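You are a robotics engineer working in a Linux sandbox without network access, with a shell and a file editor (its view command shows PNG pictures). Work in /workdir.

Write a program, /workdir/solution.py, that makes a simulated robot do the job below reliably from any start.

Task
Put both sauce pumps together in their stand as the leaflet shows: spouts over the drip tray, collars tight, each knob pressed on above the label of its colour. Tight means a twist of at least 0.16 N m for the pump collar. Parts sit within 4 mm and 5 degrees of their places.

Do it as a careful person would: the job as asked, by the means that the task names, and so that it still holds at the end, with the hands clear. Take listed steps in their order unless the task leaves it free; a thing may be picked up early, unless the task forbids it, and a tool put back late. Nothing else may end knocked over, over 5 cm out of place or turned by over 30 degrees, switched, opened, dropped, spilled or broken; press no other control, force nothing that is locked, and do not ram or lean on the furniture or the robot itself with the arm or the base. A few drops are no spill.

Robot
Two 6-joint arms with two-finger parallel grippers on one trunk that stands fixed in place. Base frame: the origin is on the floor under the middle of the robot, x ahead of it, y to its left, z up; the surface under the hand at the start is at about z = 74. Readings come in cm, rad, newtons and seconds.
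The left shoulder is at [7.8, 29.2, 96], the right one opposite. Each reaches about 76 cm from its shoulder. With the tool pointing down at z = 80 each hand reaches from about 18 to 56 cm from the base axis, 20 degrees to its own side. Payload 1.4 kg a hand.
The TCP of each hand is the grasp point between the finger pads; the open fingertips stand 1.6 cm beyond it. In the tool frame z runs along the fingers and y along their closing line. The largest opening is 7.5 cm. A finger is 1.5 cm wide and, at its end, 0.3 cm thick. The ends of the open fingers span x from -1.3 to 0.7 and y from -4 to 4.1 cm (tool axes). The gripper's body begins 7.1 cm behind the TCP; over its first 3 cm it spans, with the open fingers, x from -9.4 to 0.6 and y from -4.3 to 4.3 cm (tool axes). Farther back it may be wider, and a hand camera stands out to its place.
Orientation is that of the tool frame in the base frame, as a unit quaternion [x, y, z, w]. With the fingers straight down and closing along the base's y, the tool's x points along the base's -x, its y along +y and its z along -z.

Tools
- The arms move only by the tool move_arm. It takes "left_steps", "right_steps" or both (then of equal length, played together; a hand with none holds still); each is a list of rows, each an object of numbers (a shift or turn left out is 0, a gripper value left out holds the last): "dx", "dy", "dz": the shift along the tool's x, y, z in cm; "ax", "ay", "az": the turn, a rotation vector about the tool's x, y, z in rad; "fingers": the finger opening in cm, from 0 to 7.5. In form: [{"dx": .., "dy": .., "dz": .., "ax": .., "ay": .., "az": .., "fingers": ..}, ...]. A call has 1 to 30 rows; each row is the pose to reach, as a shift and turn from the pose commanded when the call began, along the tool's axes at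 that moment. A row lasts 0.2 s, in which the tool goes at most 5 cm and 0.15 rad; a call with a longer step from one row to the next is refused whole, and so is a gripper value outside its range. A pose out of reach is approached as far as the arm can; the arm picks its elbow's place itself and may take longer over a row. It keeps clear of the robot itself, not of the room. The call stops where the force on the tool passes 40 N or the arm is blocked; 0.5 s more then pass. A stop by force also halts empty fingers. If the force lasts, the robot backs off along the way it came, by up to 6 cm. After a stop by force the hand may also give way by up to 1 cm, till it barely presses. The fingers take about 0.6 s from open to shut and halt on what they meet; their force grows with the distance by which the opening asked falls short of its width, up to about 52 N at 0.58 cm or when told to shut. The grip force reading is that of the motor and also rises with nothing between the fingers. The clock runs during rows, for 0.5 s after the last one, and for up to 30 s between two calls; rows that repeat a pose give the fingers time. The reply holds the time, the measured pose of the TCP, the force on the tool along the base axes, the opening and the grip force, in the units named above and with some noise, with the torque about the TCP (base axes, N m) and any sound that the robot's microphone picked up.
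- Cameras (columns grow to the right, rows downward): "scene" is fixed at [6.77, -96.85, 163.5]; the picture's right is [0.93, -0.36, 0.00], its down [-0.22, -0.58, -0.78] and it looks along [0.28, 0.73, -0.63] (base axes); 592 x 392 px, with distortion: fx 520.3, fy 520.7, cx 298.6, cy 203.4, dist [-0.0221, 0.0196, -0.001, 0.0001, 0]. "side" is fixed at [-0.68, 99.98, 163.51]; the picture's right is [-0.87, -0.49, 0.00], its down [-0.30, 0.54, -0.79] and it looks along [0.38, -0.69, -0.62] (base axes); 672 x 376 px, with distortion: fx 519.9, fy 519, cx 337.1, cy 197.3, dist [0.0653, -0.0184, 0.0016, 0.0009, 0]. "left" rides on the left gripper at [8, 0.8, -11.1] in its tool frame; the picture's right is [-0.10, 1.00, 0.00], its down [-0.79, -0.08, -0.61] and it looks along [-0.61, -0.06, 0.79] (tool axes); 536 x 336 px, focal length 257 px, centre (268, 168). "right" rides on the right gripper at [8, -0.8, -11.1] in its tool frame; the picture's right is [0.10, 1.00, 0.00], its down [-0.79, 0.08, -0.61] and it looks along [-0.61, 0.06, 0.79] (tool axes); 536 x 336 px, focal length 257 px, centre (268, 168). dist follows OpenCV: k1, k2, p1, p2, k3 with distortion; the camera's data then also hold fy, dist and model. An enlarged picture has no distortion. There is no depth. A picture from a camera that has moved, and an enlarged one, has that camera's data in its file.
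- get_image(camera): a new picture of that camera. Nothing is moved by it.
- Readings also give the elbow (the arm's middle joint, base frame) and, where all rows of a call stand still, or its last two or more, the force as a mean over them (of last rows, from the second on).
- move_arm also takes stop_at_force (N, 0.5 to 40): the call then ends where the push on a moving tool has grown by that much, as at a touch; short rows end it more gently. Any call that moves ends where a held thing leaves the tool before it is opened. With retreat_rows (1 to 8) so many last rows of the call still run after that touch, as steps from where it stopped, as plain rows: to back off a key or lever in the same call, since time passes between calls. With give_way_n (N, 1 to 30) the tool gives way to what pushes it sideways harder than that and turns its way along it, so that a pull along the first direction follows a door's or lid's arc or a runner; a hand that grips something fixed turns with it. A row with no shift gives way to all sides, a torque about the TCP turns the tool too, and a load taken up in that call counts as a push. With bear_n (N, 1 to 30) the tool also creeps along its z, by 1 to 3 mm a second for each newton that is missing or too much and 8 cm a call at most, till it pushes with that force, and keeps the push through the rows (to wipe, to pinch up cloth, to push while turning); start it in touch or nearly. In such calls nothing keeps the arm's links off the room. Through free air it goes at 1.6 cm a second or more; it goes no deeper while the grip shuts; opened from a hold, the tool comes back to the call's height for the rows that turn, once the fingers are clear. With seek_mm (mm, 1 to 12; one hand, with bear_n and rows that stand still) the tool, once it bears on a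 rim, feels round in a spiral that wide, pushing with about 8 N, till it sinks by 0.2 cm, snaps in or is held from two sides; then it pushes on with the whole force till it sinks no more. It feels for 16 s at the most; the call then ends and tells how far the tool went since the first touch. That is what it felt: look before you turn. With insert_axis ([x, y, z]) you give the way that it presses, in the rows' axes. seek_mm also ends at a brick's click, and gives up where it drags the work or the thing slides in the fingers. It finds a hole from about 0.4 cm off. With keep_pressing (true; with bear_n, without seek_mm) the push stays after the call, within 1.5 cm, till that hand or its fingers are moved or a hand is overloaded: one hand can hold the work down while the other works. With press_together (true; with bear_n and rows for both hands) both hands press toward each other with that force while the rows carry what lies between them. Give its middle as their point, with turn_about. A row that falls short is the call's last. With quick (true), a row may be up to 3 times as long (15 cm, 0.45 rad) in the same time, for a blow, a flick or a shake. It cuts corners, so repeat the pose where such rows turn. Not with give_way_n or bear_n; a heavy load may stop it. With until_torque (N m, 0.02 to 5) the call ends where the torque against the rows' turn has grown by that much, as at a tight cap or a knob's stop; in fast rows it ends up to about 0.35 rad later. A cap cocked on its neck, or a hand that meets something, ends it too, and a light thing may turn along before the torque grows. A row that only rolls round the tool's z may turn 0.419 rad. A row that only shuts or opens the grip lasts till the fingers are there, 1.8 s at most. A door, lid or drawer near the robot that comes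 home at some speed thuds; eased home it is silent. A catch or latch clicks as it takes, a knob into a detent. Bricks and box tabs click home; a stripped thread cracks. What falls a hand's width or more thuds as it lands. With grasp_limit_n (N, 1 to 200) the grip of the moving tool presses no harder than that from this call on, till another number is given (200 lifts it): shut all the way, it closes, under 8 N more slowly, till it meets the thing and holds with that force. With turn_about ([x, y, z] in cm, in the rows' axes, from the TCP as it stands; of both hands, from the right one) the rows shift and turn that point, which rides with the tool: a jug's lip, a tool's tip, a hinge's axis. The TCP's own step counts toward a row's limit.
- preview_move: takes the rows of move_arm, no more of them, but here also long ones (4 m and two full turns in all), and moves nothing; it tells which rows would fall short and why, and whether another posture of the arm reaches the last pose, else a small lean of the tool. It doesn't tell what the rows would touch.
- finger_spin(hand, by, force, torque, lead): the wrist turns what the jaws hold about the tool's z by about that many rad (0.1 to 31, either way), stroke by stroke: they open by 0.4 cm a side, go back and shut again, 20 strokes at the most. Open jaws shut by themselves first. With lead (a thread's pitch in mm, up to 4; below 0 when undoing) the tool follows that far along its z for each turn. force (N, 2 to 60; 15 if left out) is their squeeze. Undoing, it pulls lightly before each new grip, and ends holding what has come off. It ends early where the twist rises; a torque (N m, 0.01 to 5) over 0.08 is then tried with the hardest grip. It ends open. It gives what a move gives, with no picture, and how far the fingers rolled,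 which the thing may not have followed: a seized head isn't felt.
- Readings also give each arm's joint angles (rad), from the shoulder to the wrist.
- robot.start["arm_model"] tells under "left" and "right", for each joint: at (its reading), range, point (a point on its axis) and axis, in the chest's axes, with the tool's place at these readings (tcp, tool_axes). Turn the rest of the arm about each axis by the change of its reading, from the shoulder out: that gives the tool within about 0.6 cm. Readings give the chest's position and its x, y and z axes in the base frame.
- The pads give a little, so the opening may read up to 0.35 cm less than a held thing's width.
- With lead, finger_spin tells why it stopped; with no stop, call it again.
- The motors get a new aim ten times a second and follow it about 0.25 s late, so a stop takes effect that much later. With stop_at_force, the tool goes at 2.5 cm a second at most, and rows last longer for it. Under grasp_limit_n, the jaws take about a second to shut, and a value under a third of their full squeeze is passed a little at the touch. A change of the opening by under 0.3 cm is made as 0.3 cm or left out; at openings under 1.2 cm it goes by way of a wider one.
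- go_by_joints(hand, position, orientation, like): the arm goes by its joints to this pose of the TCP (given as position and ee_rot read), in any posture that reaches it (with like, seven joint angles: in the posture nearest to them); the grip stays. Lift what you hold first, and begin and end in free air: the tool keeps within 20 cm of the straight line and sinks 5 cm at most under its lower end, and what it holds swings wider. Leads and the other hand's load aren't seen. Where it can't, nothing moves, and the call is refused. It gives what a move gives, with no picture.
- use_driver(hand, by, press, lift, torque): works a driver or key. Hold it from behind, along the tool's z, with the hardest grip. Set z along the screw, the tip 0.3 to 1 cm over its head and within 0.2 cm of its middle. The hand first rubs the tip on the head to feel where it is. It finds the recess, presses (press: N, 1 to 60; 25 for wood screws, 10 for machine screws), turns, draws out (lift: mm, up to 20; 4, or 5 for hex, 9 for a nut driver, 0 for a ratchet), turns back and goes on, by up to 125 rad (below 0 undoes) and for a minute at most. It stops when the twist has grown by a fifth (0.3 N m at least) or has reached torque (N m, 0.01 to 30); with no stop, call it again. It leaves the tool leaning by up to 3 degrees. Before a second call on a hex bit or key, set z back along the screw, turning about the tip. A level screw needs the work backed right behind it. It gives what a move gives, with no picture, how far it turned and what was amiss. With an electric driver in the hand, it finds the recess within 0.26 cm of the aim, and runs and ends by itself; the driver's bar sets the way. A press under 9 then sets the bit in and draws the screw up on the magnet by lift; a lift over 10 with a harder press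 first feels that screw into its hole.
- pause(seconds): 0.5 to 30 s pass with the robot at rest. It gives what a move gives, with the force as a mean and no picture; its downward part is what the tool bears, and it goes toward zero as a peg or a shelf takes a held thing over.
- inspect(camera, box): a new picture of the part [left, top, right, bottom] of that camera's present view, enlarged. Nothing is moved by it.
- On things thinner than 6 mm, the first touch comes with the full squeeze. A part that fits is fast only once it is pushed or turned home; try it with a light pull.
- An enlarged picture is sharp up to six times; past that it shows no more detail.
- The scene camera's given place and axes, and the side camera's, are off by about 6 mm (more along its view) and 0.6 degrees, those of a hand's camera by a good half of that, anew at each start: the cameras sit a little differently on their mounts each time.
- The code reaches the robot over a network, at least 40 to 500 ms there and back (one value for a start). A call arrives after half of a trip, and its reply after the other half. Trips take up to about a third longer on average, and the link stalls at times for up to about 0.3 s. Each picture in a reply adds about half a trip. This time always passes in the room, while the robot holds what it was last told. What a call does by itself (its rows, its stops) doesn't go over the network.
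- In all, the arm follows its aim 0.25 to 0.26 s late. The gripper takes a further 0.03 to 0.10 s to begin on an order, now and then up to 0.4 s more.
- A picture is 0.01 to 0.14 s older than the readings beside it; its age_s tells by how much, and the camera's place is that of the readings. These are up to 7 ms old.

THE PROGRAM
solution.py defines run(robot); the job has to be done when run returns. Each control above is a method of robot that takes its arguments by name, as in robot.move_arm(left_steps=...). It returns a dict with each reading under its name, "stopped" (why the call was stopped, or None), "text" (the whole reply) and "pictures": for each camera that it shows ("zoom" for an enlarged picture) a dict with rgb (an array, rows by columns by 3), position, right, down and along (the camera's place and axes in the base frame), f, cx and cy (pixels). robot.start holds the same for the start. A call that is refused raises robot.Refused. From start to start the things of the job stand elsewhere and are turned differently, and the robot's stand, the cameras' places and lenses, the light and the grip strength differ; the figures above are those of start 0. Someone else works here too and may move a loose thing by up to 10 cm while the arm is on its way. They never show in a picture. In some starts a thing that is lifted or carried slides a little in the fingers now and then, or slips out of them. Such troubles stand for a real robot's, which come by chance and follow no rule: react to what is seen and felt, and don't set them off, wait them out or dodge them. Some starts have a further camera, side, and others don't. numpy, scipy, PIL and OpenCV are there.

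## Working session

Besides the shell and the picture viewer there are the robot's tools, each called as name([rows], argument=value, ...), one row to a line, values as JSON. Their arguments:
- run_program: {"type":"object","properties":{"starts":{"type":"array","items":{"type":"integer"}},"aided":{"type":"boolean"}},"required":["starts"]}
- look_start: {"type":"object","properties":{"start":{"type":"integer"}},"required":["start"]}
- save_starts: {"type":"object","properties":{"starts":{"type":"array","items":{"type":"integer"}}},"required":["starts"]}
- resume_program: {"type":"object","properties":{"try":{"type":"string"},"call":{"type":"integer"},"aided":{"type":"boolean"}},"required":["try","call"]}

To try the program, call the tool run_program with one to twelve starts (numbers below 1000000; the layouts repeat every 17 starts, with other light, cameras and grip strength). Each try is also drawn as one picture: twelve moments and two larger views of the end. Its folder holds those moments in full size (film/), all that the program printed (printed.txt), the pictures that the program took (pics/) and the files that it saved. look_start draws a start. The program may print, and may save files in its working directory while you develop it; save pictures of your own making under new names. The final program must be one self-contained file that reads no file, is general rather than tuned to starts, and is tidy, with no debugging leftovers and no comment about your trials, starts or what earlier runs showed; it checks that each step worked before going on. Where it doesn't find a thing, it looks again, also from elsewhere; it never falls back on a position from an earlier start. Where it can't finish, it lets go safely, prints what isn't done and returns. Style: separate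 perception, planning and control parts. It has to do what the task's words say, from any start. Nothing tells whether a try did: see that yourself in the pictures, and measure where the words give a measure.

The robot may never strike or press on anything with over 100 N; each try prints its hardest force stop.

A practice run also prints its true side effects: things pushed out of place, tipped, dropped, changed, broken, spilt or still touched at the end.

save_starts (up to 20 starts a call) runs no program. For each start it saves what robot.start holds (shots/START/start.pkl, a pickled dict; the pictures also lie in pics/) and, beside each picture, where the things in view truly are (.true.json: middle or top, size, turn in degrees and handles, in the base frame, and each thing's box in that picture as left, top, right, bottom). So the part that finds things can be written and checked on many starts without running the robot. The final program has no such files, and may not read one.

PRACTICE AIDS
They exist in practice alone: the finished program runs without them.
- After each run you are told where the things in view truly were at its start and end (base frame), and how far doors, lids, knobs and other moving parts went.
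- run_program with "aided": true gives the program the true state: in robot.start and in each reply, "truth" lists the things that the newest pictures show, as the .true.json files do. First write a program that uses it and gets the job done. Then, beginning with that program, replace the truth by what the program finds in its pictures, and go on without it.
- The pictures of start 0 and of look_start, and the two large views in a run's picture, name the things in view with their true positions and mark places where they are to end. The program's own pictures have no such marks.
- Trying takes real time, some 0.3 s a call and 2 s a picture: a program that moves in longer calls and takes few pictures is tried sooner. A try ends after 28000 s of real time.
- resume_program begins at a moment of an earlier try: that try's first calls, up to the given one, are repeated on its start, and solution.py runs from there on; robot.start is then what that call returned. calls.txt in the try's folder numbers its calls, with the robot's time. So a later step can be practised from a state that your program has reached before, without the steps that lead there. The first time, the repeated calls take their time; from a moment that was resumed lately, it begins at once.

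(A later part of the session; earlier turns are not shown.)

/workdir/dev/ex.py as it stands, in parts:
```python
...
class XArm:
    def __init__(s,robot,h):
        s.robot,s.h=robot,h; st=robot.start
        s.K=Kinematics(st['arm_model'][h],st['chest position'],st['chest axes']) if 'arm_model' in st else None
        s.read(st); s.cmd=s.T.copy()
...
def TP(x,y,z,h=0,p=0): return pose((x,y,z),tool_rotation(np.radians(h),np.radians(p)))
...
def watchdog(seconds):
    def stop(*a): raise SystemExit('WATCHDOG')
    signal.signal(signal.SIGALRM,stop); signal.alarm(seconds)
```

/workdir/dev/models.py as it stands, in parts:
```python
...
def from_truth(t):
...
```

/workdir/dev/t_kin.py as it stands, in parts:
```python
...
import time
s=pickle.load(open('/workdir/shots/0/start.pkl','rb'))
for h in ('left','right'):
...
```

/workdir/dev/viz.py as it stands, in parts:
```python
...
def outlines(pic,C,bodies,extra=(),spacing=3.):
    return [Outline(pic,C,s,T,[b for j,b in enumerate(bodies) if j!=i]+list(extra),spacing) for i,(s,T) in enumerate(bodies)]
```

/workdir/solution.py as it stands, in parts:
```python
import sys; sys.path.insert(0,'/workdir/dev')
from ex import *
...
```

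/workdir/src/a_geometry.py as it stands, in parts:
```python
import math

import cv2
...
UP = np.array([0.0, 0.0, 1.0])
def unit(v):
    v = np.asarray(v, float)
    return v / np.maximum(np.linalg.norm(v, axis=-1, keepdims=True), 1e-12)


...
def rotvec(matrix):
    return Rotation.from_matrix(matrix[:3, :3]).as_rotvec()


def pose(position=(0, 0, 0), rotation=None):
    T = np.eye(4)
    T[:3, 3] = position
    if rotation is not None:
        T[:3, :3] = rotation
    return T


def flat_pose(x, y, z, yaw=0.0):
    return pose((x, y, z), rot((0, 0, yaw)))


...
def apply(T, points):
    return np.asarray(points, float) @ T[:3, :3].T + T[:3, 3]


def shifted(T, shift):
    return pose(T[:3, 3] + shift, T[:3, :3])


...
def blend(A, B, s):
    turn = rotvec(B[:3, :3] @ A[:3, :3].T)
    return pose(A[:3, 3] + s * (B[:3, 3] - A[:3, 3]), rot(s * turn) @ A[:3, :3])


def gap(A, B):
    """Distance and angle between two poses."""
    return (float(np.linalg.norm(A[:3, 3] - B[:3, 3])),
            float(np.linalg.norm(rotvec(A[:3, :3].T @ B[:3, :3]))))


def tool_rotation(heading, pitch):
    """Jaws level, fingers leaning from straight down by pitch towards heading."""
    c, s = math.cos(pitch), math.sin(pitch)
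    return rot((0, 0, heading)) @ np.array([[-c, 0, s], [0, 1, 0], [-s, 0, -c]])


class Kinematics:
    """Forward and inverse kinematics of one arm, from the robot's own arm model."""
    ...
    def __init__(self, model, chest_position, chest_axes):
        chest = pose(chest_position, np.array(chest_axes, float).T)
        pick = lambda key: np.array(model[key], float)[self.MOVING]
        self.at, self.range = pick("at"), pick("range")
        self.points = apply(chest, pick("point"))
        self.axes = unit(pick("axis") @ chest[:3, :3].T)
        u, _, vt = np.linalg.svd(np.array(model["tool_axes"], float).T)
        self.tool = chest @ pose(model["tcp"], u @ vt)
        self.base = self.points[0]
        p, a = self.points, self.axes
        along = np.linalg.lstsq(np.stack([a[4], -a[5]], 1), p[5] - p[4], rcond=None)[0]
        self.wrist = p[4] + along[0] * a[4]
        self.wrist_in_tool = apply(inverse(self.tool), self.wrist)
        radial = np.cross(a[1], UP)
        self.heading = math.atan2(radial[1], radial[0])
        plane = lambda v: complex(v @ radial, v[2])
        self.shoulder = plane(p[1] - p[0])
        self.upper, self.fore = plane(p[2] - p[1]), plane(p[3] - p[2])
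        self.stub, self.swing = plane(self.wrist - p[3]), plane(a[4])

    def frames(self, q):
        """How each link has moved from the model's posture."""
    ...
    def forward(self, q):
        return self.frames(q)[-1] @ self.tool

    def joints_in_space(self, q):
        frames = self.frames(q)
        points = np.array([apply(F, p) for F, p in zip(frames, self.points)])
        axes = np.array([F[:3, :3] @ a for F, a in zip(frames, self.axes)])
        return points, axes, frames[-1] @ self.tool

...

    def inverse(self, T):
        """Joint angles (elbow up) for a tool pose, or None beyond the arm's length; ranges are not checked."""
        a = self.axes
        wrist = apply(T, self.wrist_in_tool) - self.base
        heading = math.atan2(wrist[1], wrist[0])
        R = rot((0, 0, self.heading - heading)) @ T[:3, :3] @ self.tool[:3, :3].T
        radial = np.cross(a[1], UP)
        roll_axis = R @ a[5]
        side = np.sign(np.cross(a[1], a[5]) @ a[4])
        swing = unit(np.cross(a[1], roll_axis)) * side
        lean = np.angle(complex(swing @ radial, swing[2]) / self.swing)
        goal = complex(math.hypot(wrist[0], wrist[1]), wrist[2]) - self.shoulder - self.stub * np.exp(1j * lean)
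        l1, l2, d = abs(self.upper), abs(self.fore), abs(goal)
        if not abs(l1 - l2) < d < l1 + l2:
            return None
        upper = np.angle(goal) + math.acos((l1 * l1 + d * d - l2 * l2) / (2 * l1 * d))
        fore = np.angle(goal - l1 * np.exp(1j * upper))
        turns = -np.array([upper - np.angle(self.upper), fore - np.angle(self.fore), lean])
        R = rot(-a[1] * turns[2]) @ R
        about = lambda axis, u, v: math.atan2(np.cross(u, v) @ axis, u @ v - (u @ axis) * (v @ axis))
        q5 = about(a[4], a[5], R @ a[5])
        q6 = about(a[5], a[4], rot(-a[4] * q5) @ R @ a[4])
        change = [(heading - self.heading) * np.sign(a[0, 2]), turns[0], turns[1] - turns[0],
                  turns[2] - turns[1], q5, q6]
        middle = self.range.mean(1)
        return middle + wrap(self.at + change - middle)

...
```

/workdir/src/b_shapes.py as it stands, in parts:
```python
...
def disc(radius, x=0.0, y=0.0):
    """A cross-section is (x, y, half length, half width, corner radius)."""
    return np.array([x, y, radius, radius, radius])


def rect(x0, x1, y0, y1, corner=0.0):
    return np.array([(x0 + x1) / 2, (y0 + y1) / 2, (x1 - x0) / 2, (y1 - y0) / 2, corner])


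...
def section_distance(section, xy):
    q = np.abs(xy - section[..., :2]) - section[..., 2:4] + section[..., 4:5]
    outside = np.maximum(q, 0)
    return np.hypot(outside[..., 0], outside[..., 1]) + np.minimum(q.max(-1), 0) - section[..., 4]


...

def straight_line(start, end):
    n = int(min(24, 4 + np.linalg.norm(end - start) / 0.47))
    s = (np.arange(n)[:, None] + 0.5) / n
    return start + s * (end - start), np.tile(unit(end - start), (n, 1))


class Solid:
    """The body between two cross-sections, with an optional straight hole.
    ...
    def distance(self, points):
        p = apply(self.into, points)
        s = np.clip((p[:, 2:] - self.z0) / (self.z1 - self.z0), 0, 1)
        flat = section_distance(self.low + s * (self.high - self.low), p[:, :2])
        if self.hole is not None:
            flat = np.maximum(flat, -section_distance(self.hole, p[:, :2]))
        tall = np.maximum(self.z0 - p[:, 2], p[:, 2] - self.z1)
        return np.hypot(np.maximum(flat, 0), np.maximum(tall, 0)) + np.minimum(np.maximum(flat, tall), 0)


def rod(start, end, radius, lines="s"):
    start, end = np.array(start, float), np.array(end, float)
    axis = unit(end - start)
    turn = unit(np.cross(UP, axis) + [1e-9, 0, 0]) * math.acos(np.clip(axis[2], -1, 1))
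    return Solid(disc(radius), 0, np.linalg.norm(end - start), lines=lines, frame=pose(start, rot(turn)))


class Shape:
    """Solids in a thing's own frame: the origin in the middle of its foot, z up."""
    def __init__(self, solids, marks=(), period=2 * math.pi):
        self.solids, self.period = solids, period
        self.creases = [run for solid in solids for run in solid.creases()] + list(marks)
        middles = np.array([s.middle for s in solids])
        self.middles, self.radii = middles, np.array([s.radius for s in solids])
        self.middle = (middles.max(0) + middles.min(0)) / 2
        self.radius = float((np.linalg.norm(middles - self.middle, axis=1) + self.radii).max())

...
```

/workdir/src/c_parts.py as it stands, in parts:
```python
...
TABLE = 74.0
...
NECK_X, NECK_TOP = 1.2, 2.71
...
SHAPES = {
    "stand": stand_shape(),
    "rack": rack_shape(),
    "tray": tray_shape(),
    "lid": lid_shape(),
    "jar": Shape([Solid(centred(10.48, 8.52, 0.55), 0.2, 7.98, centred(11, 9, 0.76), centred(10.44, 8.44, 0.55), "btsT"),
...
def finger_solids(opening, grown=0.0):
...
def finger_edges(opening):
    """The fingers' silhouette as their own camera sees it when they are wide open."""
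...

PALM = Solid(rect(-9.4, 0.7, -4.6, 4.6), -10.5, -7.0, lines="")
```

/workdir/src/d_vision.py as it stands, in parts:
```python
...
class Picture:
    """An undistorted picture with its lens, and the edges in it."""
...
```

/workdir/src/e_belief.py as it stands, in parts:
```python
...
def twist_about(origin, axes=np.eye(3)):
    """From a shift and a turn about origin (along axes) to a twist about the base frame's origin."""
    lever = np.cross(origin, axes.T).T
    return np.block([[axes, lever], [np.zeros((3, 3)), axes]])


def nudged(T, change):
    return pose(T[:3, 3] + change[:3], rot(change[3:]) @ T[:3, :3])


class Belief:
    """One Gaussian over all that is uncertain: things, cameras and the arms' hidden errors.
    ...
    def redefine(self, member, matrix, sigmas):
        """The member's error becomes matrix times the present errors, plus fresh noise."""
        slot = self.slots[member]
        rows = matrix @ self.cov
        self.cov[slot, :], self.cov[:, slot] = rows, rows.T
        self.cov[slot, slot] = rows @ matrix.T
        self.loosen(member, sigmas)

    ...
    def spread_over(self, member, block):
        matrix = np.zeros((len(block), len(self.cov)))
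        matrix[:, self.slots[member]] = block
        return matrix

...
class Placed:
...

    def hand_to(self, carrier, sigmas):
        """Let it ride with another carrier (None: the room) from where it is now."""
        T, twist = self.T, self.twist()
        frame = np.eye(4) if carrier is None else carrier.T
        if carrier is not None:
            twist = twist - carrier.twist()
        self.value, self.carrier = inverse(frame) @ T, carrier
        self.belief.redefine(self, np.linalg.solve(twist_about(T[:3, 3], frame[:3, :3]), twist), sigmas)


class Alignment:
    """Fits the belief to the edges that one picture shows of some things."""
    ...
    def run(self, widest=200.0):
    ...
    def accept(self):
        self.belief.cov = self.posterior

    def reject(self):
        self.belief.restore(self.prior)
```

```bash
cd /workdir; python - <<'E'
s=open('src/c_parts.py').read()
s=s.replace('''PALM = Solid(rect(-9.4, 0.7, -4.6, 4.6), -10.5, -7.0, lines="")
''','''PALM = Solid(rect(-9.4, 0.7, -4.8, 4.8), -10.5, -7.0, lines="")
MOTOR = Solid(disc(3.8, -4.4), -19.5, -10.5, lines="")
LENS = np.array([8.0, 0.0, -11.1])


def hand_shape(opening, side, grown=0.0):
    """Fingers, body and camera in the tool frame; side is 1 for the left hand and -1 for the right."""
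    lens = LENS + [0, 0.8 * side, 0]
    camera = [rod(lens + [1.4, 0, -1.8], lens + [-0.2, 0, 0.3], 1.5, ""), rod((-1, 0, -12.3), lens + [0, 0, -1], 0.6, "")]
    return Shape(finger_solids(opening, grown) + [PALM, MOTOR] + ([] if grown else camera))
''')
open('src/c_parts.py','w').write(s)
s=open('src/b_shapes.py').read()
s=s.replace('''def rod(start''','''    def surface(self, spacing):
        """Points all over the outside."""
        layers = []
        for s in np.linspace(0, 1, 2 + int((self.z1 - self.z0) / spacing)):
            layers.append((section_ring(self.low + s * (self.high - self.low), spacing), self.z0 + s * (self.z1 - self.z0)))
        for section, z in ((self.low, self.z0), (self.high, self.z1)):
            axes = (np.arange(c - half + spacing / 2, c + half, spacing) for c, half in zip(section[:2], section[2:4]))
            face = np.stack(np.meshgrid(*axes), -1).reshape(-1, 2)
            face = face[section_distance(section, face) < 0]
            if self.hole is not None:
                face = np.vstack([face[section_distance(self.hole, face) > 0], section_ring(self.hole, spacing)])
            layers.append((face, z))
        return apply(self.frame, np.vstack([np.column_stack([xy, np.full(len(xy), z)]) for xy, z in layers]))


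def rod(start''').replace("np.maximum(flat, tall), 0)\n\n\n    def surface","np.maximum(flat, tall), 0)\n\n    def surface")
s=s.replace('''def straight_line(''','''def section_ring(section, spacing):
    """Points round a cross-section."""
    x, y, a, b, r = section
    angle = np.linspace(0, math.pi / 2, 2 + int(1.6 * r / spacing))
    along, across = np.arange(0, a - r, spacing), np.arange(0, b - r, spacing)
    quarter = np.vstack([np.column_stack([a - r + r * np.cos(angle), b - r + r * np.sin(angle)])[:None if r else 1],
                         np.column_stack([along, b + 0 * along]), np.column_stack([a + 0 * across, across])])
    return np.vstack([quarter * signs for signs in ((1, 1), (-1, 1), (-1, -1), (1, -1))]) + [x, y]


def straight_line(''')
s=s.replace('''        self.solids, self.period = solids, period
''','''        self.solids, self.period, self.clouds = solids, period, {}
''')
s+='''
    def surface(self, spacing):
        if spacing not in self.clouds:
            self.clouds[spacing] = np.vstack([solid.surface(spacing) for solid in self.solids])
        return self.clouds[spacing]
'''
open('src/b_shapes.py','w').write(s)
s=open('src/e_belief.py').read()
s=s.replace('''    def hand_to(self''','''    def jolt(self, frame, sigmas):
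        """It may have shifted along, and turned about, the axes of frame."""
        slot, axes = self.belief.slots[self], np.eye(3) if self.carrier is None else self.carrier.T[:3, :3]
        root = np.linalg.solve(twist_about(self.position, axes), twist_about(frame[:3, 3], frame[:3, :3])) * sigmas
        self.belief.cov[slot, slot] += root @ root.T

    def motion_in(self, other, frame):
        """How the errors move it against another member (None: the room), along and about the axes of frame."""
        twist = self.twist() if other is None else self.twist() - other.twist()
        return np.linalg.solve(twist_about(frame[:3, 3], frame[:3, :3]), twist)

    def doubt(self, other, frame):
        motion = self.motion_in(other, frame)
        return np.sqrt(np.maximum(((motion @ self.belief.cov) * motion).sum(1), 0))

    def hand_to(self''')
open('src/e_belief.py','w').write(s)
E
cat > src/f_world.py <<'E'
from c_parts import *  # build:drop
from e_belief import *  # build:drop

# ---------------------------------------------------------------- perception: the world

HANDS = {"left": 1, "right": -1}
OPEN = 7.5


class Hand:
    """Where a hand truly is, from its readings and the arm's hidden errors.

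    The errors are: the place of the base, and for each joint an offset, a sag under load, a gain and some play.
    """

    PLAY = np.array([0.001, 0.0013, 0.0013, 0.001, 0.001, 0.001])
    SIGMAS = np.concatenate([[0.9, 0.6, 0.2, 0.006, 0.01, 0.005], [0.008, 0.008, 0.008, 0.04, 0.035, 0.055],
                             [0, 0.0007, 0.0007, 0.01, 0.01, 0.01], [0.003] * 6, PLAY])

    def __init__(self, belief, name, start):
        self.belief, self.name, self.side = belief, name, HANDS[name]
        self.kinematics = Kinematics(start["arm_model"][name], start["chest position"], start["chest axes"])
        self.value, self.q, self.opening = np.zeros(30), None, OPEN
        belief.add(self, self.SIGMAS)
        self.read(start)

    def read(self, reply):
        q = np.array(reply[self.name + "_joint angles"], float)[Kinematics.MOVING]
        if self.q is not None:
            kept = np.concatenate([np.ones(24), np.exp(-np.abs(q - self.q) / 0.03)])
            self.value = self.value * kept
            self.belief.redefine(self, self.belief.spread_over(self, np.diag(kept)), self.SIGMAS * np.sqrt(1.00001 - kept ** 2))
        self.q, self.opening, self.known = q, float(reply[self.name + "_opening"]), None
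        self.nominal = self.kinematics.forward(q)
        self.rounding = pose(self.nominal[:3, :3].T @ (reply[self.name + "_position"] - self.nominal[:3, 3]))
        self.terms = self.error_terms(q)

    def error_terms(self, q):
        return np.array([np.ones(6), self.kinematics.load(q), q - self.kinematics.at, np.ones(6)])

    def base(self):
        at = pose(self.kinematics.base)
        return nudged(at, self.value[:6]) @ inverse(at)

    def true_joints(self, q, terms):
        return q + (self.value[6:].reshape(4, 6) * terms).sum(0)

    def pose_at(self, q):
        return self.base() @ self.kinematics.forward(self.true_joints(q, self.error_terms(q)))

    def joints_for(self, T):
        """The readings at which the hand truly has this pose; None if it is too far."""
        true = self.kinematics.inverse(inverse(self.base()) @ T)
        return None if true is None else 2 * true - self.true_joints(true, self.error_terms(true))

    def solved(self):
        if self.known is None or not np.array_equal(self.known[0], self.value):
            q, base = self.true_joints(self.q, self.terms), self.base()
            points, axes, T = self.kinematics.joints_in_space(q)
            points, axes = apply(base, points), axes @ base[:3, :3].T
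            self.known = self.value.copy(), base @ T @ self.rounding, np.vstack([np.cross(points, axes).T, axes.T]), points
        return self.known[1:]

    @property
    def T(self):
        return self.solved()[0]

    @property
    def shape(self):
        return hand_shape(round(self.opening, 1), self.side, 0.12)

    def nudge(self, change):
        self.value = self.value + change

    def twist(self):
        joints = self.solved()[1]
        return self.belief.spread_over(self, np.hstack([twist_about(self.kinematics.base)] + [joints * t for t in self.terms]))

    def links(self):
        """The arm, roughly, in the base frame."""
        p, wrist = self.solved()[2], apply(self.T, self.kinematics.wrist_in_tool)
        lens = apply(self.T, LENS + [0.6, 0.8 * self.side, -1.6])
        return Body(Shape([rod(p[0], p[1] + UP, 5, ""), rod(p[1], p[2], 4.5, ""), rod(p[2] + 3 * UP, p[3], 5, ""),
                           rod(p[3], wrist, 4.2, ""), rod(wrist, 2.2 * p[4] - 1.2 * wrist, 3.6, ""),
                           rod(lens, lens + UP, 1.2, "")]), np.eye(4))


class Body:
    def __init__(self, shape, T):
        self.shape, self.T = shape, T


class Thing(Placed):
    def __init__(self, belief, kind, T, sigmas, colour=None):
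        super().__init__(belief, T, sigmas)
        self.kind, self.shape, self.colour = kind, SHAPES[kind], colour
        self.name = kind if colour is None else f"{colour} {kind}"

    def points(self):
        return apply(self.T, self.shape.surface(2.0))


class Camera(Placed):
    def __init__(self, belief, name, data, hand=None):
        picture = Picture(data)
        self.name, self.f, self.centre, self.size = name, picture.f, picture.centre, picture.size
        if hand is None:
            super().__init__(belief, picture.stated, [0.7] * 3 + [0.009] * 3)
        else:
            self.mount = inverse(hand.nominal @ hand.rounding) @ picture.stated
            super().__init__(belief, self.mount, [0.2] * 3 + [0.005] * 3, hand)
            self.jolt(self.T, [0.15, 0.15, 0.5, 0, 0, 0])

    def frame(self, points=None, most=6.0):
        """The box of the picture that holds these points, or None if they are out of view."""
        if points is None:
            return [0.0, 0.0, *map(float, self.size)]
        local = apply(inverse(self.T), points)
        local = local[local[:, 2] > 2]
        pixels = self.centre + 0.5 + self.f * local[:, :2] / local[:, 2:]
        if np.all((pixels > 0) & (pixels < self.size), axis=1).sum() < 0.25 * len(points):
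            return None
        low, high = np.maximum(pixels.min(0), 0), np.minimum(pixels.max(0), self.size)
        half = self.size / 2 * np.clip((1.1 * (high - low) / self.size).max(), 1 / most, 1)
        middle = np.clip((low + high) / 2, half, self.size - half)
        return [float(v) for v in np.clip(np.concatenate([middle - half, middle + half]), 0, np.tile(self.size, 2))]


class World:
    """All that is known of the scene, kept up to date by fitting it to pictures."""

    def __init__(self, robot):
        self.robot, self.belief = robot, Belief()
        self.hands = {name: Hand(self.belief, name, robot.start) for name in HANDS}
        self.cameras = {name: Camera(self.belief, name, data, self.hands.get(name))
                        for name, data in robot.start["pictures"].items()}
        self.things, self.clutter = [], []

    def read(self, reply):
        for hand in self.hands.values():
            hand.read(reply)

    def add(self, kind, T, sigmas, colour=None):
        self.things.append(Thing(self.belief, kind, T, sigmas, colour))
        return self.things[-1]

    def of_kind(self, *kinds):
        return [thing for thing in self.things if thing.kind in kinds]

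    def blockers(self):
        return self.things + self.clutter + list(self.hands.values()) + [hand.links() for hand in self.hands.values()]

    def picture(self, camera, box):
        picture = Picture(self.robot.inspect(camera=camera.name, box=box)["pictures"]["zoom"])
        hand = camera.carrier
        if hand is not None:
            hand.rounding, hand.known = inverse(hand.nominal) @ picture.stated @ inverse(camera.mount), None
        return picture

    def fit(self, camera, picture, things, widest=200.0):
        """Fit the belief to a picture; returns how well each thing's edges were met."""
        alignment = Alignment(self.belief, picture, camera, things, self.blockers()).run(widest)
        good = alignment.score > 0.3 and alignment.surprise < 7
        self.note(camera, alignment, good)  # build:drop
        if not good:
            alignment.reject()
            return {thing: 0.0 for thing in alignment.support}
        alignment.accept()
        return alignment.support

    def note(self, camera, alignment, good):  # build:drop
        pass  # build:drop

    def look(self, camera, points, things):
        box = camera.frame(points)
        return {} if box is None else self.fit(camera, self.picture(camera, box), things)

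    def find_fingers(self, hand):
        """Fit the hand's camera to its own open fingers."""
        camera = self.cameras[hand.name]
        fingers = Rider(finger_edges(hand.opening), hand)
        picture = self.picture(camera, camera.frame(apply(hand.T, [(0, y, z) for y in (-6, 6) for z in (-3.5, 3.5)])))
        alignment = Alignment(self.belief, picture, camera, [fingers], []).run()
        self.note(camera, alignment, alignment.score > 0.6)  # build:drop
        if alignment.score > 0.6:
            alignment.accept()
        else:
            alignment.reject()
        return alignment.score > 0.6


class Rider:
    """A shape that is fixed to a hand."""

    def __init__(self, shape, hand):
        self.shape, self.hand, self.twist = shape, hand, hand.twist

    @property
    def T(self):
        return self.hand.T
E
python - <<'E'
s=open('/workdir/src/a_geometry.py').read()
s=s.replace('''    def inverse(self, T):''','''    def load(self, q):
        """The torque (N m) that the arm's own weight roughly puts on each joint."""
        p, axes, T = self.joints_in_space(q)
        centres = np.array([(p[1] + 3 * p[2]) / 4, (p[2] + 2 * p[3]) / 3, p[4], apply(T, (-4.4, 0, -11))])
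        weights = np.array([10.0, 9.0, 4.0, 9.0]) * (np.arange(6)[:, None] <= np.array([1, 2, 3, 5]))
        lever = weights @ centres - weights.sum(1)[:, None] * p
        return (lever[:, 0] * axes[:, 1] - lever[:, 1] * axes[:, 0]) / 100

    def inverse(self, T):''')
s=s.replace("import math\n","import functools\nimport math\n")
open('/workdir/src/a_geometry.py','w').write(s)
s=open('/workdir/src/c_parts.py').read()
s=s.replace("def hand_shape(","@functools.lru_cache(maxsize=24)\ndef hand_shape(")
open('/workdir/src/c_parts.py','w').write(s)
E
cat > src/h_planning.py <<'E'
from f_world import *  # build:drop

# ---------------------------------------------------------------- planning: room for the hand


class Relief:
    """The height of all that stands on the table, grown by several margins."""

    CELL, CORNER, CELLS = 0.25, np.array([5.0, -80.0]), np.array([400, 640])
    MARGINS = (0.1, 0.3, 0.6, 1.0, 1.8)

    def __init__(self, world, without=(), extra=()):
        bodies = [t for t in world.things if t not in without and not in_hand(t)] + world.clutter + list(extra)
        points = np.vstack([apply(body.T, body.shape.surface(0.2 if body.shape.radius < 18 else 0.4)) for body in bodies])
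        height = np.zeros(self.CELLS, np.float32)
        np.maximum.at(height, self.cells(points), points[:, 2])
        self.layers = []
        for margin in self.MARGINS:
            size = 2 * int(margin / self.CELL) + 1
            self.layers.append(cv2.dilate(height, cv2.getStructuringElement(cv2.MORPH_ELLIPSE, (size, size))))

    def cells(self, points):
        return tuple(np.clip(((points[:, :2] - self.CORNER) / self.CELL).astype(int), 0, self.CELLS - 1).T)

    def headroom(self, points, level):
        """For each point, how high it is over whatever stands within that level's margin."""
        return points[:, 2] - self.layers[level][self.cells(points)]

    def clearance(self, points, may_skim):
        """The widest margin that the points keep; those marked may pass close over things."""
        cells, kept = self.cells(points), 0.0
        for margin, layer in zip(self.MARGINS, self.layers):
            if np.any(points[:, 2] - np.where(may_skim, 0.05, margin) < np.maximum(layer[cells], TABLE)):
                break
            kept = margin
        return kept


def in_hand(thing):
    while isinstance(thing, Thing):
        thing = thing.carrier
    return thing is not None


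@functools.lru_cache(maxsize=64)
def hand_cloud(opening, side):
    """Points on the hand, densest at the fingertips."""
    shape = hand_shape(opening, side)
    fine, coarse = shape.surface(0.3), shape.surface(0.9)
    return np.vstack([fine[fine[:, 2] > -1.5], coarse[coarse[:, 2] <= -1.5]])


def arm_spheres(hand, q):
    """Centres of spheres, 5 cm in radius, that cover the forearm, the wrist and the hand."""
    p, _, T = hand.kinematics.joints_in_space(q)
    s = np.linspace(0, 1, 6)[:, None]
    return np.vstack([p[2] + s * (p[3] - p[2]), p[4], apply(T, [(-4.4, 0, -17), (-4.4, 0, -10), (-3, 0, -4), (6, 0, -11)])])


BALL = 5 * unit([(x, y, -z) for x in (-1, 0, 1) for y in (-1, 0, 1) for z in (0.1, 1)])


def arm_cloud(hand, q):
    return (arm_spheres(hand, q)[:8, None] + BALL).reshape(-1, 3)


def ease(hand, T):
    """How comfortably the arm takes this pose: the least room, in rad, that a joint has left."""
    kinematics = hand.kinematics
    q = kinematics.inverse(T)
    if q is None:
        return -1.0
    return min(kinematics.margin(q), 0.5 * (kinematics.stretched - q[2]) - 0.1)


# ---------------------------------------------------------------- planning: grasps


class Hold:
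    """A way to hold a kind of thing.

    The pads close on the vertical line through at, and the fingertips reach down to the height tips.
    headings are the directions, in the thing's frame, in which the hand may lean; None means any.
    """

    def __init__(self, at, tips, width, opening, headings=None):
        self.at, self.tips, self.width, self.opening, self.headings = at, tips, width, opening, headings


PAD = np.array([-0.45, 0.0, 0.35])
HOLDS = {
    "tray": [Hold((x, 0), 0.6, 0.38, 2.0, (heading,)) for heading, x in ((0, -0.4), (math.pi, 0.4))],
    "jar": [Hold((0, y), 5.7, 0.3, 2.2, (0, math.pi)) for y in (-4.33, 4.33)],
    "lid": [Hold((NECK_X, 0), 1.35, 3.5, 5.2)],
    "barrel": [Hold((0, 0), 8.85, 3.38, 5.2)],
    "plunger": [Hold((0, 0), 11.0, 1.02, 3.0)],
    "collar": [Hold((0, 0), 0.55, 4.6, 6.2)],
    "knob": [Hold((0, 0), 1.2, 3.8, 5.6)],
}


class Grasp:
    """A hold with the hand's heading and pitch; tool is the hand's pose in the thing's frame."""

    def __init__(self, hold, heading, pitch):
        self.hold, self.heading, self.pitch = hold, heading, pitch
        R = tool_rotation(heading, pitch)
        position = np.append(hold.at, 0) - R @ PAD
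        position[2] = hold.tips + 1.6 * math.cos(pitch) + 0.45 * math.sin(pitch)
        self.tool = pose(position, R)
        self.contact = self.tool @ pose(PAD)


@functools.lru_cache(maxsize=None)
def grasps_for(kind, pitch):
    """All grasps at this pitch in which the hand itself keeps off the thing."""
    shape, found = SHAPES[kind], []
    for hold in HOLDS[kind]:
        for heading in hold.headings or np.radians(np.arange(0, 360, 10)):
            grasp = Grasp(hold, heading, pitch)
            if shape.period == 0 and found or all(
                    shape.distance(apply(grasp.tool, cloud[(cloud[:, 2] < depth)])).min() > room
                    for cloud, depth, room in ((hand_cloud(hold.opening, 1), 2, 0.15), (hand_cloud(hold.width, -1), -3.5, 0.05),
                                               (hand_cloud(hold.opening, -1), -6, 0.5))):
                found.append(grasp)
    return found


def grasp_cost(hand, relief, T, hold, rise):
    """What speaks against the hand being at T with this hold and going straight up from there; inf if it can't."""
    room = min(ease(hand, T), ease(hand, shifted(T, rise * UP)))
    if room < 0.04:
        return math.inf
    cloud = hand_cloud(hold.opening, hand.side)
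    clearance = relief.clearance(apply(T, cloud), cloud[:, 2] > -0.5)
    if clearance == 0:
        return math.inf
    q = hand.kinematics.inverse(T)
    if relief.headroom(arm_cloud(hand, q), -1).min() < 0:
        return math.inf
    return 0.6 / clearance + 0.35 / min(room, 0.45) + 0.4 * abs(q[4] - math.pi / 2)


PITCHES = [math.radians(p) for p in range(10, 72, 4)]


class Transfer:
    """One hand takes a thing with the grasp pick and sets it down at goal with the grasp place."""

    def __init__(self, cost, hand=None, pick=None, place=None, goal=None):
        self.cost, self.hand, self.pick, self.place, self.goal = cost, hand, pick, place, goal


class Station:
    """A pose of a thing, with the cost of each grasp on it there."""

    def __init__(self, kind, T, relief, rise):
        self.kind, self.T, self.relief, self.rise, self.costs = kind, T, relief, rise, {}

    def options(self, hand, pitch):
        if (hand, pitch) not in self.costs:
            self.costs[hand, pitch] = np.array([grasp_cost(hand, self.relief, self.T @ g.tool, g.hold, self.rise)
                                                for g in grasps_for(self.kind, pitch)])
        return self.costs[hand, pitch]


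def best_transfer(hands, source, targets, pitches=PITCHES):
    best = Transfer(math.inf)
    for hand in hands:
        for pitch in pitches:
            grasps, picks = grasps_for(source.kind, pitch), source.options(hand, pitch)
            if not np.isfinite(picks).any():
                continue
            for target in targets:
                places = target.options(hand, pitch)
                if SHAPES[source.kind].period == 0:
                    i, j = picks.argmin(), places.argmin()
                else:
                    i = j = (picks + places).argmin()
                cost = picks[i] + places[j] + 4 * (pitch - 0.65) ** 2
                if cost < best.cost:
                    best = Transfer(cost, hand, grasps[i], grasps[j], target.T)
    return best


# ---------------------------------------------------------------- planning: paths


def joint_line(a, b, step=0.05):
    return [a + s * (b - a) for s in np.linspace(0, 1, 2 + int(np.abs(b - a).max() / step))[1:]]


def straight_path(hand, start, end, step=1.0):
    """Joint readings that take the hand along a straight line, or None."""
    distance, angle = gap(start, end)
    path = [hand.joints_for(blend(start, end, s)) for s in np.linspace(0, 1, 2 + int(max(distance, 25 * angle) / step))[1:]]
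    return None if any(hand.kinematics.margin(q) < 0.005 for q in path) else path


def plan_path(world, hand, goal, held=None):
    """Up, across and down to the goal, clear of everything; None if there is no such way."""
    relief = Relief(world)
    cloud = hand_shape(round(hand.opening), hand.side).surface(1.6)
    if held is not None:
        cloud = np.vstack([cloud, apply(held.value, held.shape.surface(1.2))])
    others = np.vstack([arm_spheres(other, other.q) for other in world.hands.values() if other is not hand])

    def free(q):
        points = np.vstack([apply(hand.pose_at(q), cloud), arm_cloud(hand, q)])
        apart = np.linalg.norm(arm_spheres(hand, q)[:, None] - others, axis=2).min()
        return points[:, 2].min() > TABLE + 2 and relief.headroom(points, -1).min() > 1.5 and apart > 11.5

    def ladder(T):
        rungs = [[hand.joints_for(T)]]
        for height in range(2, 32, 2):
            q = hand.joints_for(shifted(T, height * UP))
            if hand.kinematics.margin(q) < 0.02:
                break
            rungs.append(rungs[-1] + [q])
        return [rung for rung in rungs if free(rung[-1])]

    if hand.kinematics.margin(hand.joints_for(goal)) < 0.005:
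        return None
    ups, downs = ladder(hand.T), ladder(goal)
    pairs = [(ups[min(k, len(ups) - 1)], downs[min(k, len(downs) - 1)]) for k in (0, 1, 2, 4, 6, 9, 15)] if ups and downs else []
    for arch in (0, 0.25, 0.5, 0.8):
        for up, down in pairs:
            across = joint_line(up[-1], down[-1], 0.03)
            bow = arch * np.sin(np.linspace(0, math.pi, len(across) + 1)[1:]) ** 0.7
            across = [q + b * np.array([0, -0.8, 0, 0.3, 0, 0]) for q, b in zip(across, np.nan_to_num(bow))]
            if all(hand.kinematics.margin(q) > 0.01 and free(q) for q in across):
                return up[1:] + across + down[-2::-1]
    return None
E
python - <<'E'
s=open('/workdir/src/a_geometry.py').read()
s=s.replace('''        self.stub, self.swing = plane(self.wrist - p[3]), plane(a[4])
''','''        self.stub, self.swing = plane(self.wrist - p[3]), plane(a[4])
        self.stretched = self.at[2] + np.angle(self.upper / self.fore)
''')
open('/workdir/src/a_geometry.py','w').write(s)
import sys; sys.path.insert(0,'/workdir/dev')
from ex import *
st=pickle.load(open('/workdir/shots/0/start.pkl','rb'))
K=Kinematics(st['arm_model']['right'],st['chest position'],st['chest axes'])
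print(K.stretched,K.load(K.at))
for x in (40,55,62,65,66,67): 
    q=K.inverse(TP(x+6,-30,80,0,45)); print(x,q)
q=K.inverse(TP(50,-30,90,0,45)); print(K.forward(q+.5*np.array([0,-.8,0,.3,0,0])))
E
```

```text
2.867275908774247 [0.   6.86 4.96 0.17 0.   0.  ]
40 [ 0.    0.37  2.39 -0.41  1.57  0.  ]
55 [ 0.    0.78  1.65 -0.07  1.57  0.  ]
62 [0.   1.03 1.16 0.16 1.57 0.  ]
65 [0.   1.19 0.84 0.32 1.57 0.  ]
66 [0.   1.27 0.7  0.39 1.57 0.  ]
67 [0.   1.38 0.47 0.51 1.57 0.  ]
[[ -0.51  -0.     0.86  46.82]
 [  0.     1.     0.   -30.  ]
 [ -0.86   0.    -0.51 103.89]
 [  0.     0.     0.     1.  ]]
```

```bash
cd /workdir; sed -i 's/self.stretched = self.at\[2\] + np.angle/self.stretched = self.at[2] - np.angle/' src/a_geometry.py; sed -i 's/0.5 \* (kinematics.stretched - q\[2\]) - 0.1/0.5 * (q[2] - kinematics.stretched) - 0.1/' src/h_planning.py
cat > src/i_control.py <<'E'
from h_planning import *  # build:drop

# ---------------------------------------------------------------- control


class Trouble(Exception):
    """A step did not work as planned."""


class Arm:
    """Drives one soft arm so that its hand gets to true poses.

    The command is the wanted joint readings, plus a learnt bias against sag, plus the offset that makes the
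    joints' springs give a wanted force. A small tremor keeps the joints from sticking.
    """

    STIFFNESS = np.array([80.0, 80.0, 80.0, 10.0, 10.0, 10.0])
    TREMOR = np.array([6, 12, -12, 14, 8, 8]) / 1000

    def __init__(self, world, hand):
        self.world, self.hand, self.kinematics = world, hand, hand.kinematics
        self.command, self.bias = hand.q.copy(), np.zeros(6)
        self.reply = world.robot.start

    def send(self, commands, fingers=None, **options):
        """Play these joint commands, a row each. Returns whether all rows ran."""
        for first in range(0, len(commands), 30):
            rows, start = [], inverse(self.kinematics.forward(self.command))
            for q in commands[first:first + 30]:
                step = start @ self.kinematics.forward(q)
                rows.append(dict(zip(("dx", "dy", "dz", "ax", "ay", "az"), map(float, [*step[:3, 3], *rotvec(step)]))))
                if fingers is not None:
                    rows[-1]["fingers"] = float(fingers)
            self.reply = self.world.robot.move_arm(**{self.hand.name + "_steps": rows}, **options)
            self.world.read(self.reply)
            self.command = self.hand.q.copy() if self.reply["stopped"] else q
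            if self.reply["stopped"]:
                return False
        return True

    def paced(self, path, speed):
        """Commands along a joint path at up to speed (cm a row), easing in and out."""
        path = np.vstack([self.command, path])
        poses = [self.kinematics.forward(q) for q in path]
        lengths = np.array([max(d, 30 * a, 1e-6) for d, a in map(gap, poses, poses[1:])])
        along = np.concatenate([[0], np.cumsum(lengths)])
        s = np.linspace(0, 1, 2 + int(1.25 * along[-1] / speed))[1:]
        s = s - 0.25 * np.sin(2 * math.pi * s) / (2 * math.pi)
        return np.column_stack([np.interp(s * along[-1], along, column) for column in path.T])

    def offset_for(self, q, wrench, at):
        """The command offset with which the hand exerts wrench (N, N m) at the point at."""
        points, axes, _ = self.kinematics.joints_in_space(q)
        return (np.cross(axes, at - points) @ wrench[:3] / 100 + axes @ wrench[3:]) / self.STIFFNESS

    def shiver(self, commands, strength=1.0):
        """The commands with the tremor laid over them, and a still row to end."""
        signs = strength * (-1.0) ** np.arange(len(commands))
        return np.vstack([commands + signs[:, None] * self.TREMOR, commands[-1]])

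    def error(self, goal, point):
        """How far a point (tool frame) is from where goal would have it, and the turn that is missing."""
        T = self.hand.T
        return apply(goal, point) - apply(T, point), rotvec(goal[:3, :3] @ T[:3, :3].T)

    def joints_for(self, goal):
        q = self.hand.joints_for(goal)
        if self.kinematics.margin(q) < 0:
            raise Trouble("a pose is out of reach")
        return q

    def travel(self, goal, held=None, fingers=None):
        path = plan_path(self.world, self.hand, goal, held)
        if path is None:
            raise Trouble("there is no free way for the hand")
        if not self.send(self.paced(np.array(path) + self.bias, 2.5 if held else 3.5), fingers):
            raise Trouble("the arm met something on its way")

    def glide(self, goal, speed=0.4, fingers=None):
        """Go straight to the goal, slowly and with the tremor."""
        path = straight_path(self.hand, self.hand.T, goal)
        if path is None:
            raise Trouble("a pose is out of reach")
        return self.send(self.shiver(self.paced(np.array(path) + self.bias, speed)), fingers)

    def settle(self, goal, point=(0, 0, 0), within=0.08, rounds=8):
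        """Correct the command in free air until the point is within reach of its place. Returns what is left."""
        q = self.joints_for(goal)
        for k in range(rounds + 1):
            shift, turn = self.error(goal, point)
            miss = max(np.linalg.norm(shift * [1, 1, 0.5]), 6 * np.linalg.norm(turn))
            self.trace(k, shift, turn, q)  # build:drop
            if miss < within or k == rounds:
                return miss
            if k:
                self.bias += 0.7 * (q - self.hand.q)
            lead = self.paced([q + self.bias], 0.5)
            self.send(self.shiver(np.vstack([lead] + [lead[-1]] * 5), 0.8))

    def trace(self, *what):  # build:drop
        pass  # build:drop

    def set_fingers(self, opening, limit=200.0):
        self.send([self.command] * 3, opening, grasp_limit_n=limit)
E
cat > dev/aid.py <<'E'
"""dev helpers: world from truth, debug hooks"""
import sys,os,time,pickle,signal; sys.path[:0]=['/workdir/src','/workdir/dev']
from i_control import *
from models import from_truth
from ex import watchdog
cv2.setNumThreads(1); np.set_printoptions(precision=2,suppress=True,linewidth=200)
N=[0]; VERBOSE=[True]
def note(self,camera,a,good):
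    N[0]+=1; im=a.picture.rgb[...,::-1].copy()
    for t,o in a.outlines.items():
        for p in o.pixels: cv2.circle(im,tuple(np.rint(p*16).astype(int)),11,(0,255,0) if good else (0,0,255),-1,cv2.LINE_AA,4)
    cv2.imwrite(f'v{N[0]:03d}_{camera.name}.jpg',im)
    if VERBOSE[0]: print(f'  v{N[0]} {camera.name} x{a.picture.f/camera.f:.1f} s{a.score:.2f} u{a.surprise:.1f}','' if good else 'REJ',' '.join(f"{getattr(t,'kind','fing')[:4]}{s*100:.0f}" for t,s in a.support.items()))
World.note=note
def TP(x,y,z,h=0,p=0): return pose((x,y,z),tool_rotation(np.radians(h),np.radians(p)))
def true_pose(truth,thing):
    c=[T for k,T in map(from_truth,truth) if k==thing.kind]
    return min(c,key=lambda T:np.linalg.norm(T[:3,3]-thing.position)) if c else None
def world_from_truth(robot):
    w=World(robot); truth=robot.start['truth']
    for t in truth:
        k,T=from_truth(t)
        if k: w.add(k,T,[.05,.05,.01,.001,.001,.01 if SHAPES[k].period else 0],t['name'].split()[0] if k=='knob' else None)
    r=np.mean([t.position for t in w.of_kind('plunger')],0); w.add('rack',flat_pose(r[0],r[1]+2.75,74),[.1,.1,.01,.001,.001,.005])
    for c in w.cameras.values():
        if c.carrier is None: w.look(c,None,w.things)
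    st=w.add('stand',flat_pose(r[0]+16.5,r[1]-23.5,74),[1.5,1.5,.01,.001,.001,.01])
    c=w.cameras['scene']; p=w.picture(c,c.frame(apply(st.T,[(x,y,0) for x in(-18,12) for y in (-16,16)]))); w.fit(c,p,[st])
    w.clutter.append(Body(Shape([Solid(rect(-2,8,-21,21),0,27,rect(6,8,-21,21))]),flat_pose(st.position[0]+17,st.position[1]-3,74)))
    return w
def look_pose(side,target,dist,h,p,off=20):
    R=tool_rotation(h,p); t=LENS+[0,.8*side,0]+dist*np.array([-math.sin(np.radians(off)),0,math.cos(np.radians(off))])
    return pose(np.array(target)-R@t,R)
def calibrate(w,arms):
    for a in arms.values():
        w.find_fingers(a.hand); w.look(w.cameras[a.hand.name],None,w.things)
    for a in arms.values():
        s=a.hand.side; c=w.cameras[a.hand.name]
        for T in (TP(36,s*24,100,0,-10),TP(52,s*28,96,-s*35,30),TP(48,s*16,94,s*20,25),TP(30,s*44,100,-s*35,10)):
            if s>0 or abs(T[1,3])>0:
                try: a.travel(T)
                except Trouble as e: print('cal',e); continue
                w.look(c,None,w.things)
E
cat > solution.py <<'E'
import sys; sys.path.insert(0,'/workdir/dev')
from aid import *
def run(robot):
    watchdog(500); t0=time.time()
    w=world_from_truth(robot); arms={n:Arm(w,h) for n,h in w.hands.items()}
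    print('stand',w.of_kind('stand')[0].position)
    calibrate(w,arms)
    for h in w.hands.values(): print(np.degrees(h.value[6:12]),h.value[:3],w.cameras[h.name].value[:3,3]-w.cameras[h.name].mount[:3,3])
    print('stand',w.of_kind('stand')[0].position,time.time()-t0)
    a=arms['right']; rng=np.random.default_rng(0); rec=[]
    Arm.trace=lambda s,k,sh,tu,q:rec.append(round(10*max(np.linalg.norm(sh*[1,1,.5]),6*np.linalg.norm(tu)),1))
    for i in range(10):
        T=TP(rng.uniform(52,62),rng.uniform(-15,0),rng.uniform(92,97),rng.uniform(10,40),rng.uniform(38,50))
        a.travel(T); rec.clear(); a.settle(T,(0,0,0),.0,7); print(rec,1000*a.bias)
        a.glide(shifted(T,-4*UP)); print('   down',10*a.error(shifted(T,-4*UP),(0,0,0))[0]); rec.clear(); a.settle(shifted(T,-4*UP),(0,0,0),0,3); print('   ',rec)
    print(time.time()-t0)
E
```

```text
(no output)
```

run_program(starts=[0], aided=true)

```text
start 0: the program ran to its end; ended at 296 s after 139 calls; force stops 0; side effects: none; picture: runs/013_start0/film.png
truly, at the start (base frame, cm): sauce jar middle [51.1, 17.2, 78.0], turned -96.0 degrees; pump lid middle [58.8, 34.0, 76.8], turned -5.0 degrees; pump barrel middle [38.3, 44.0, 79.0], turned -165.0 degrees; pump plunger middle [40.5, 31.2, 81.1], turned -90.0 degrees; sauce jar middle [50.1, -18.0, 78.0], turned -85.0 degrees; pump lid middle [69.8, -31.9, 76.8], turned 120.0 degrees; pump barrel middle [33.7, 26.4, 79.0], turned -94.0 degrees; pump plunger middle [40.5, 20.2, 81.1], turned -90.0 degrees; drip tray middle [35.2, 4.0, 74.9], turned -96.0 degrees; pump collar middle [39.3, -21.9, 75.4], turned 99.0 degrees; red pump knob middle [40.6, -28.7, 75.5], turned -77.0 degrees; pump collar middle [34.8, -14.4, 75.4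], turned 107.0 degrees; yellow pump knob middle [32.8, -31.2, 75.5], turned -146.0 degrees
truly, at the end (base frame, cm): sauce jar middle [51.1, 17.2, 78.0], turned -96.0 degrees; pump lid middle [58.8, 34.0, 76.8], turned -5.0 degrees; pump barrel middle [38.3, 44.0, 79.0], turned -165.0 degrees; pump plunger middle [40.5, 31.2, 81.1], turned -90.0 degrees; sauce jar middle [50.1, -18.0, 78.0], turned -85.0 degrees; pump lid middle [69.8, -31.9, 76.8], turned 120.0 degrees; pump barrel middle [33.7, 26.4, 79.0], turned -94.0 degrees; pump plunger middle [40.5, 20.2, 81.1], turned -90.0 degrees; drip tray middle [35.2, 4.0, 74.9], turned -96.0 degrees; pump collar middle [39.3, -21.9, 75.4], turned 99.0 degrees; red pump knob middle [40.6, -28.7, 75.5], turned -77.0 degrees; pump collar middle [34.8, -14.4, 75.4], turned 107.0 degrees; yellow pump knob middle [32.8, -31.2, 75.5], turned -146.0 degrees; sauce pump leaflet middle [78.7, -0.2, 87.3], turned -84.0 degrees; herb dip pot middle [49.5, 47.5, 75.1], turned -80.0 degrees; pizza box lid flap middle [46.5, 58.9, 74.1], turned to 0.0 degrees (shut 90.0, open 0.0)
truly, parts that move: pizza box lid flap turns from 90 (shut) to 0 (open) degrees: 0 at the start, 0 to 0 on the way, 0 at the end; pizza box right lid wing turns from 90 (shut) to 0 (open) degrees: 0 at the start, 0 to 0 on the way, 0 at the end
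4), np.float64(2.5), np.float64(2.0), np.float64(1.1), np.float64(1.0), np.float64(2.1), np.float64(1.3), np.float64(2.1)] [ 1.52 -4.03 -0.67  2.77 -1.03  1.39]
   down [ 0.19 -0.48 -7.14]
    [np.float64(3.6), np.float64(2.6), np.float64(2.3), np.float64(0.4)]
[np.float64(7.4), np.float64(5.4), np.float64(1.5), np.float64(0.6), np.float64(1.4), np.float64(1.0), np.float64(1.1), np.float64(1.4)] [-1.4  -8.58 -3.35  0.76  0.87  3.76]
   down [ -2.87  -0.03 -12.26]
    [np.float64(6.8), np.float64(4.4), np.float64(1.9), np.float64(0.7)]
[np.float64(1.3), np.float64(1.1), np.float64(1.0), np.float64(0.4), np.float64(0.5), np.float64(0.5), np.float64(0.5), np.float64(0.6)] [ 0.58 -1.27 -2.32  4.9   0.94 -0.25]
   down [ 0.26 -0.05 -5.78]
    [np.float64(2.9), np.float64(2.9), np.float64(0.9), np.float64(1.4)]
[np.float64(5.3), np.float64(4.3), np.float64(1.8), np.float64(1.5), np.float64(0.6), np.float64(0.8), np.float64(0.6), np.float64(0.6)] [ -1.41 -10.36   0.22  -0.22  -1.73   0.49]
   down [-1.81 -0.25 -9.74]
    [np.float64(5.2), np.float64(4.4), np.float64(1.3), np.float64(0.9)]
[np.float64(1.2), np.float64(1.4), np.float64(0.5), np.float64(0.8), np.float64(1.8), np.float64(1.4), np.float64(1.2), np.float64(1.3)] [ 0.69 -2.07 -4.55  1.97 -0.29  1.3 ]
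   down [-1.74 -1.04 -8.32]
    [np.float64(4.6), np.float64(1.8), np.float64(1.5), np.float64(1.5)]
[np.float64(4.5), np.float64(4.7), np.float64(2.2), np.float64(1.3), np.float64(1.9), np.float64(1.7), np.float64(1.6), np.float64(0.8)] [ 0.68 -8.04 -2.86  3.49 -1.15  1.46]
   down [ -0.95  -1.22 -11.04]
    [np.float64(5.7), np.float64(5.1), np.float64(1.5), np.float64(0.9)]
[np.float64(8.7), np.float64(6.4), np.float64(0.9), np.float64(1.1), np.float64(0.9), np.float64(1.0), np.float64(0.8), np.float64(1.4)] [ 0.79  1.49 -7.16  4.67 -0.83  1.05]
   down [-1.   -1.56 -5.66]
    [np.float64(3.4), np.float64(2.6), np.float64(1.2), np.float64(1.1)]
[np.float64(3.5), np.float64(1.0), np.float64(1.1), np.float64(0.8), np.float64(0.9), np.float64(1.1), np.float64(0.5), np.float64(1.6)] [-1.07  1.71 -3.89  6.39 -2.07  1.88]
   down [-0.87  0.12 -7.29]
    [np.float64(3.7), np.float64(1.8), np.float64(0.6), np.float64(0.6)]
[np.float64(5.0), np.float64(2.1), np.float64(0.6), np.float64(0.8), np.float64(0.9), np.float64(0.8), np.float64(1.5), np.float64(1.4)] [-1.29  2.3   1.18 -2.87 -1.26  1.85]
   down [-1.   -0.15 -4.24]
    [np.float64(2.3), np.float64(1.8), np.float64(1.1), np.float64(1.1)]
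86.11163997650146
```

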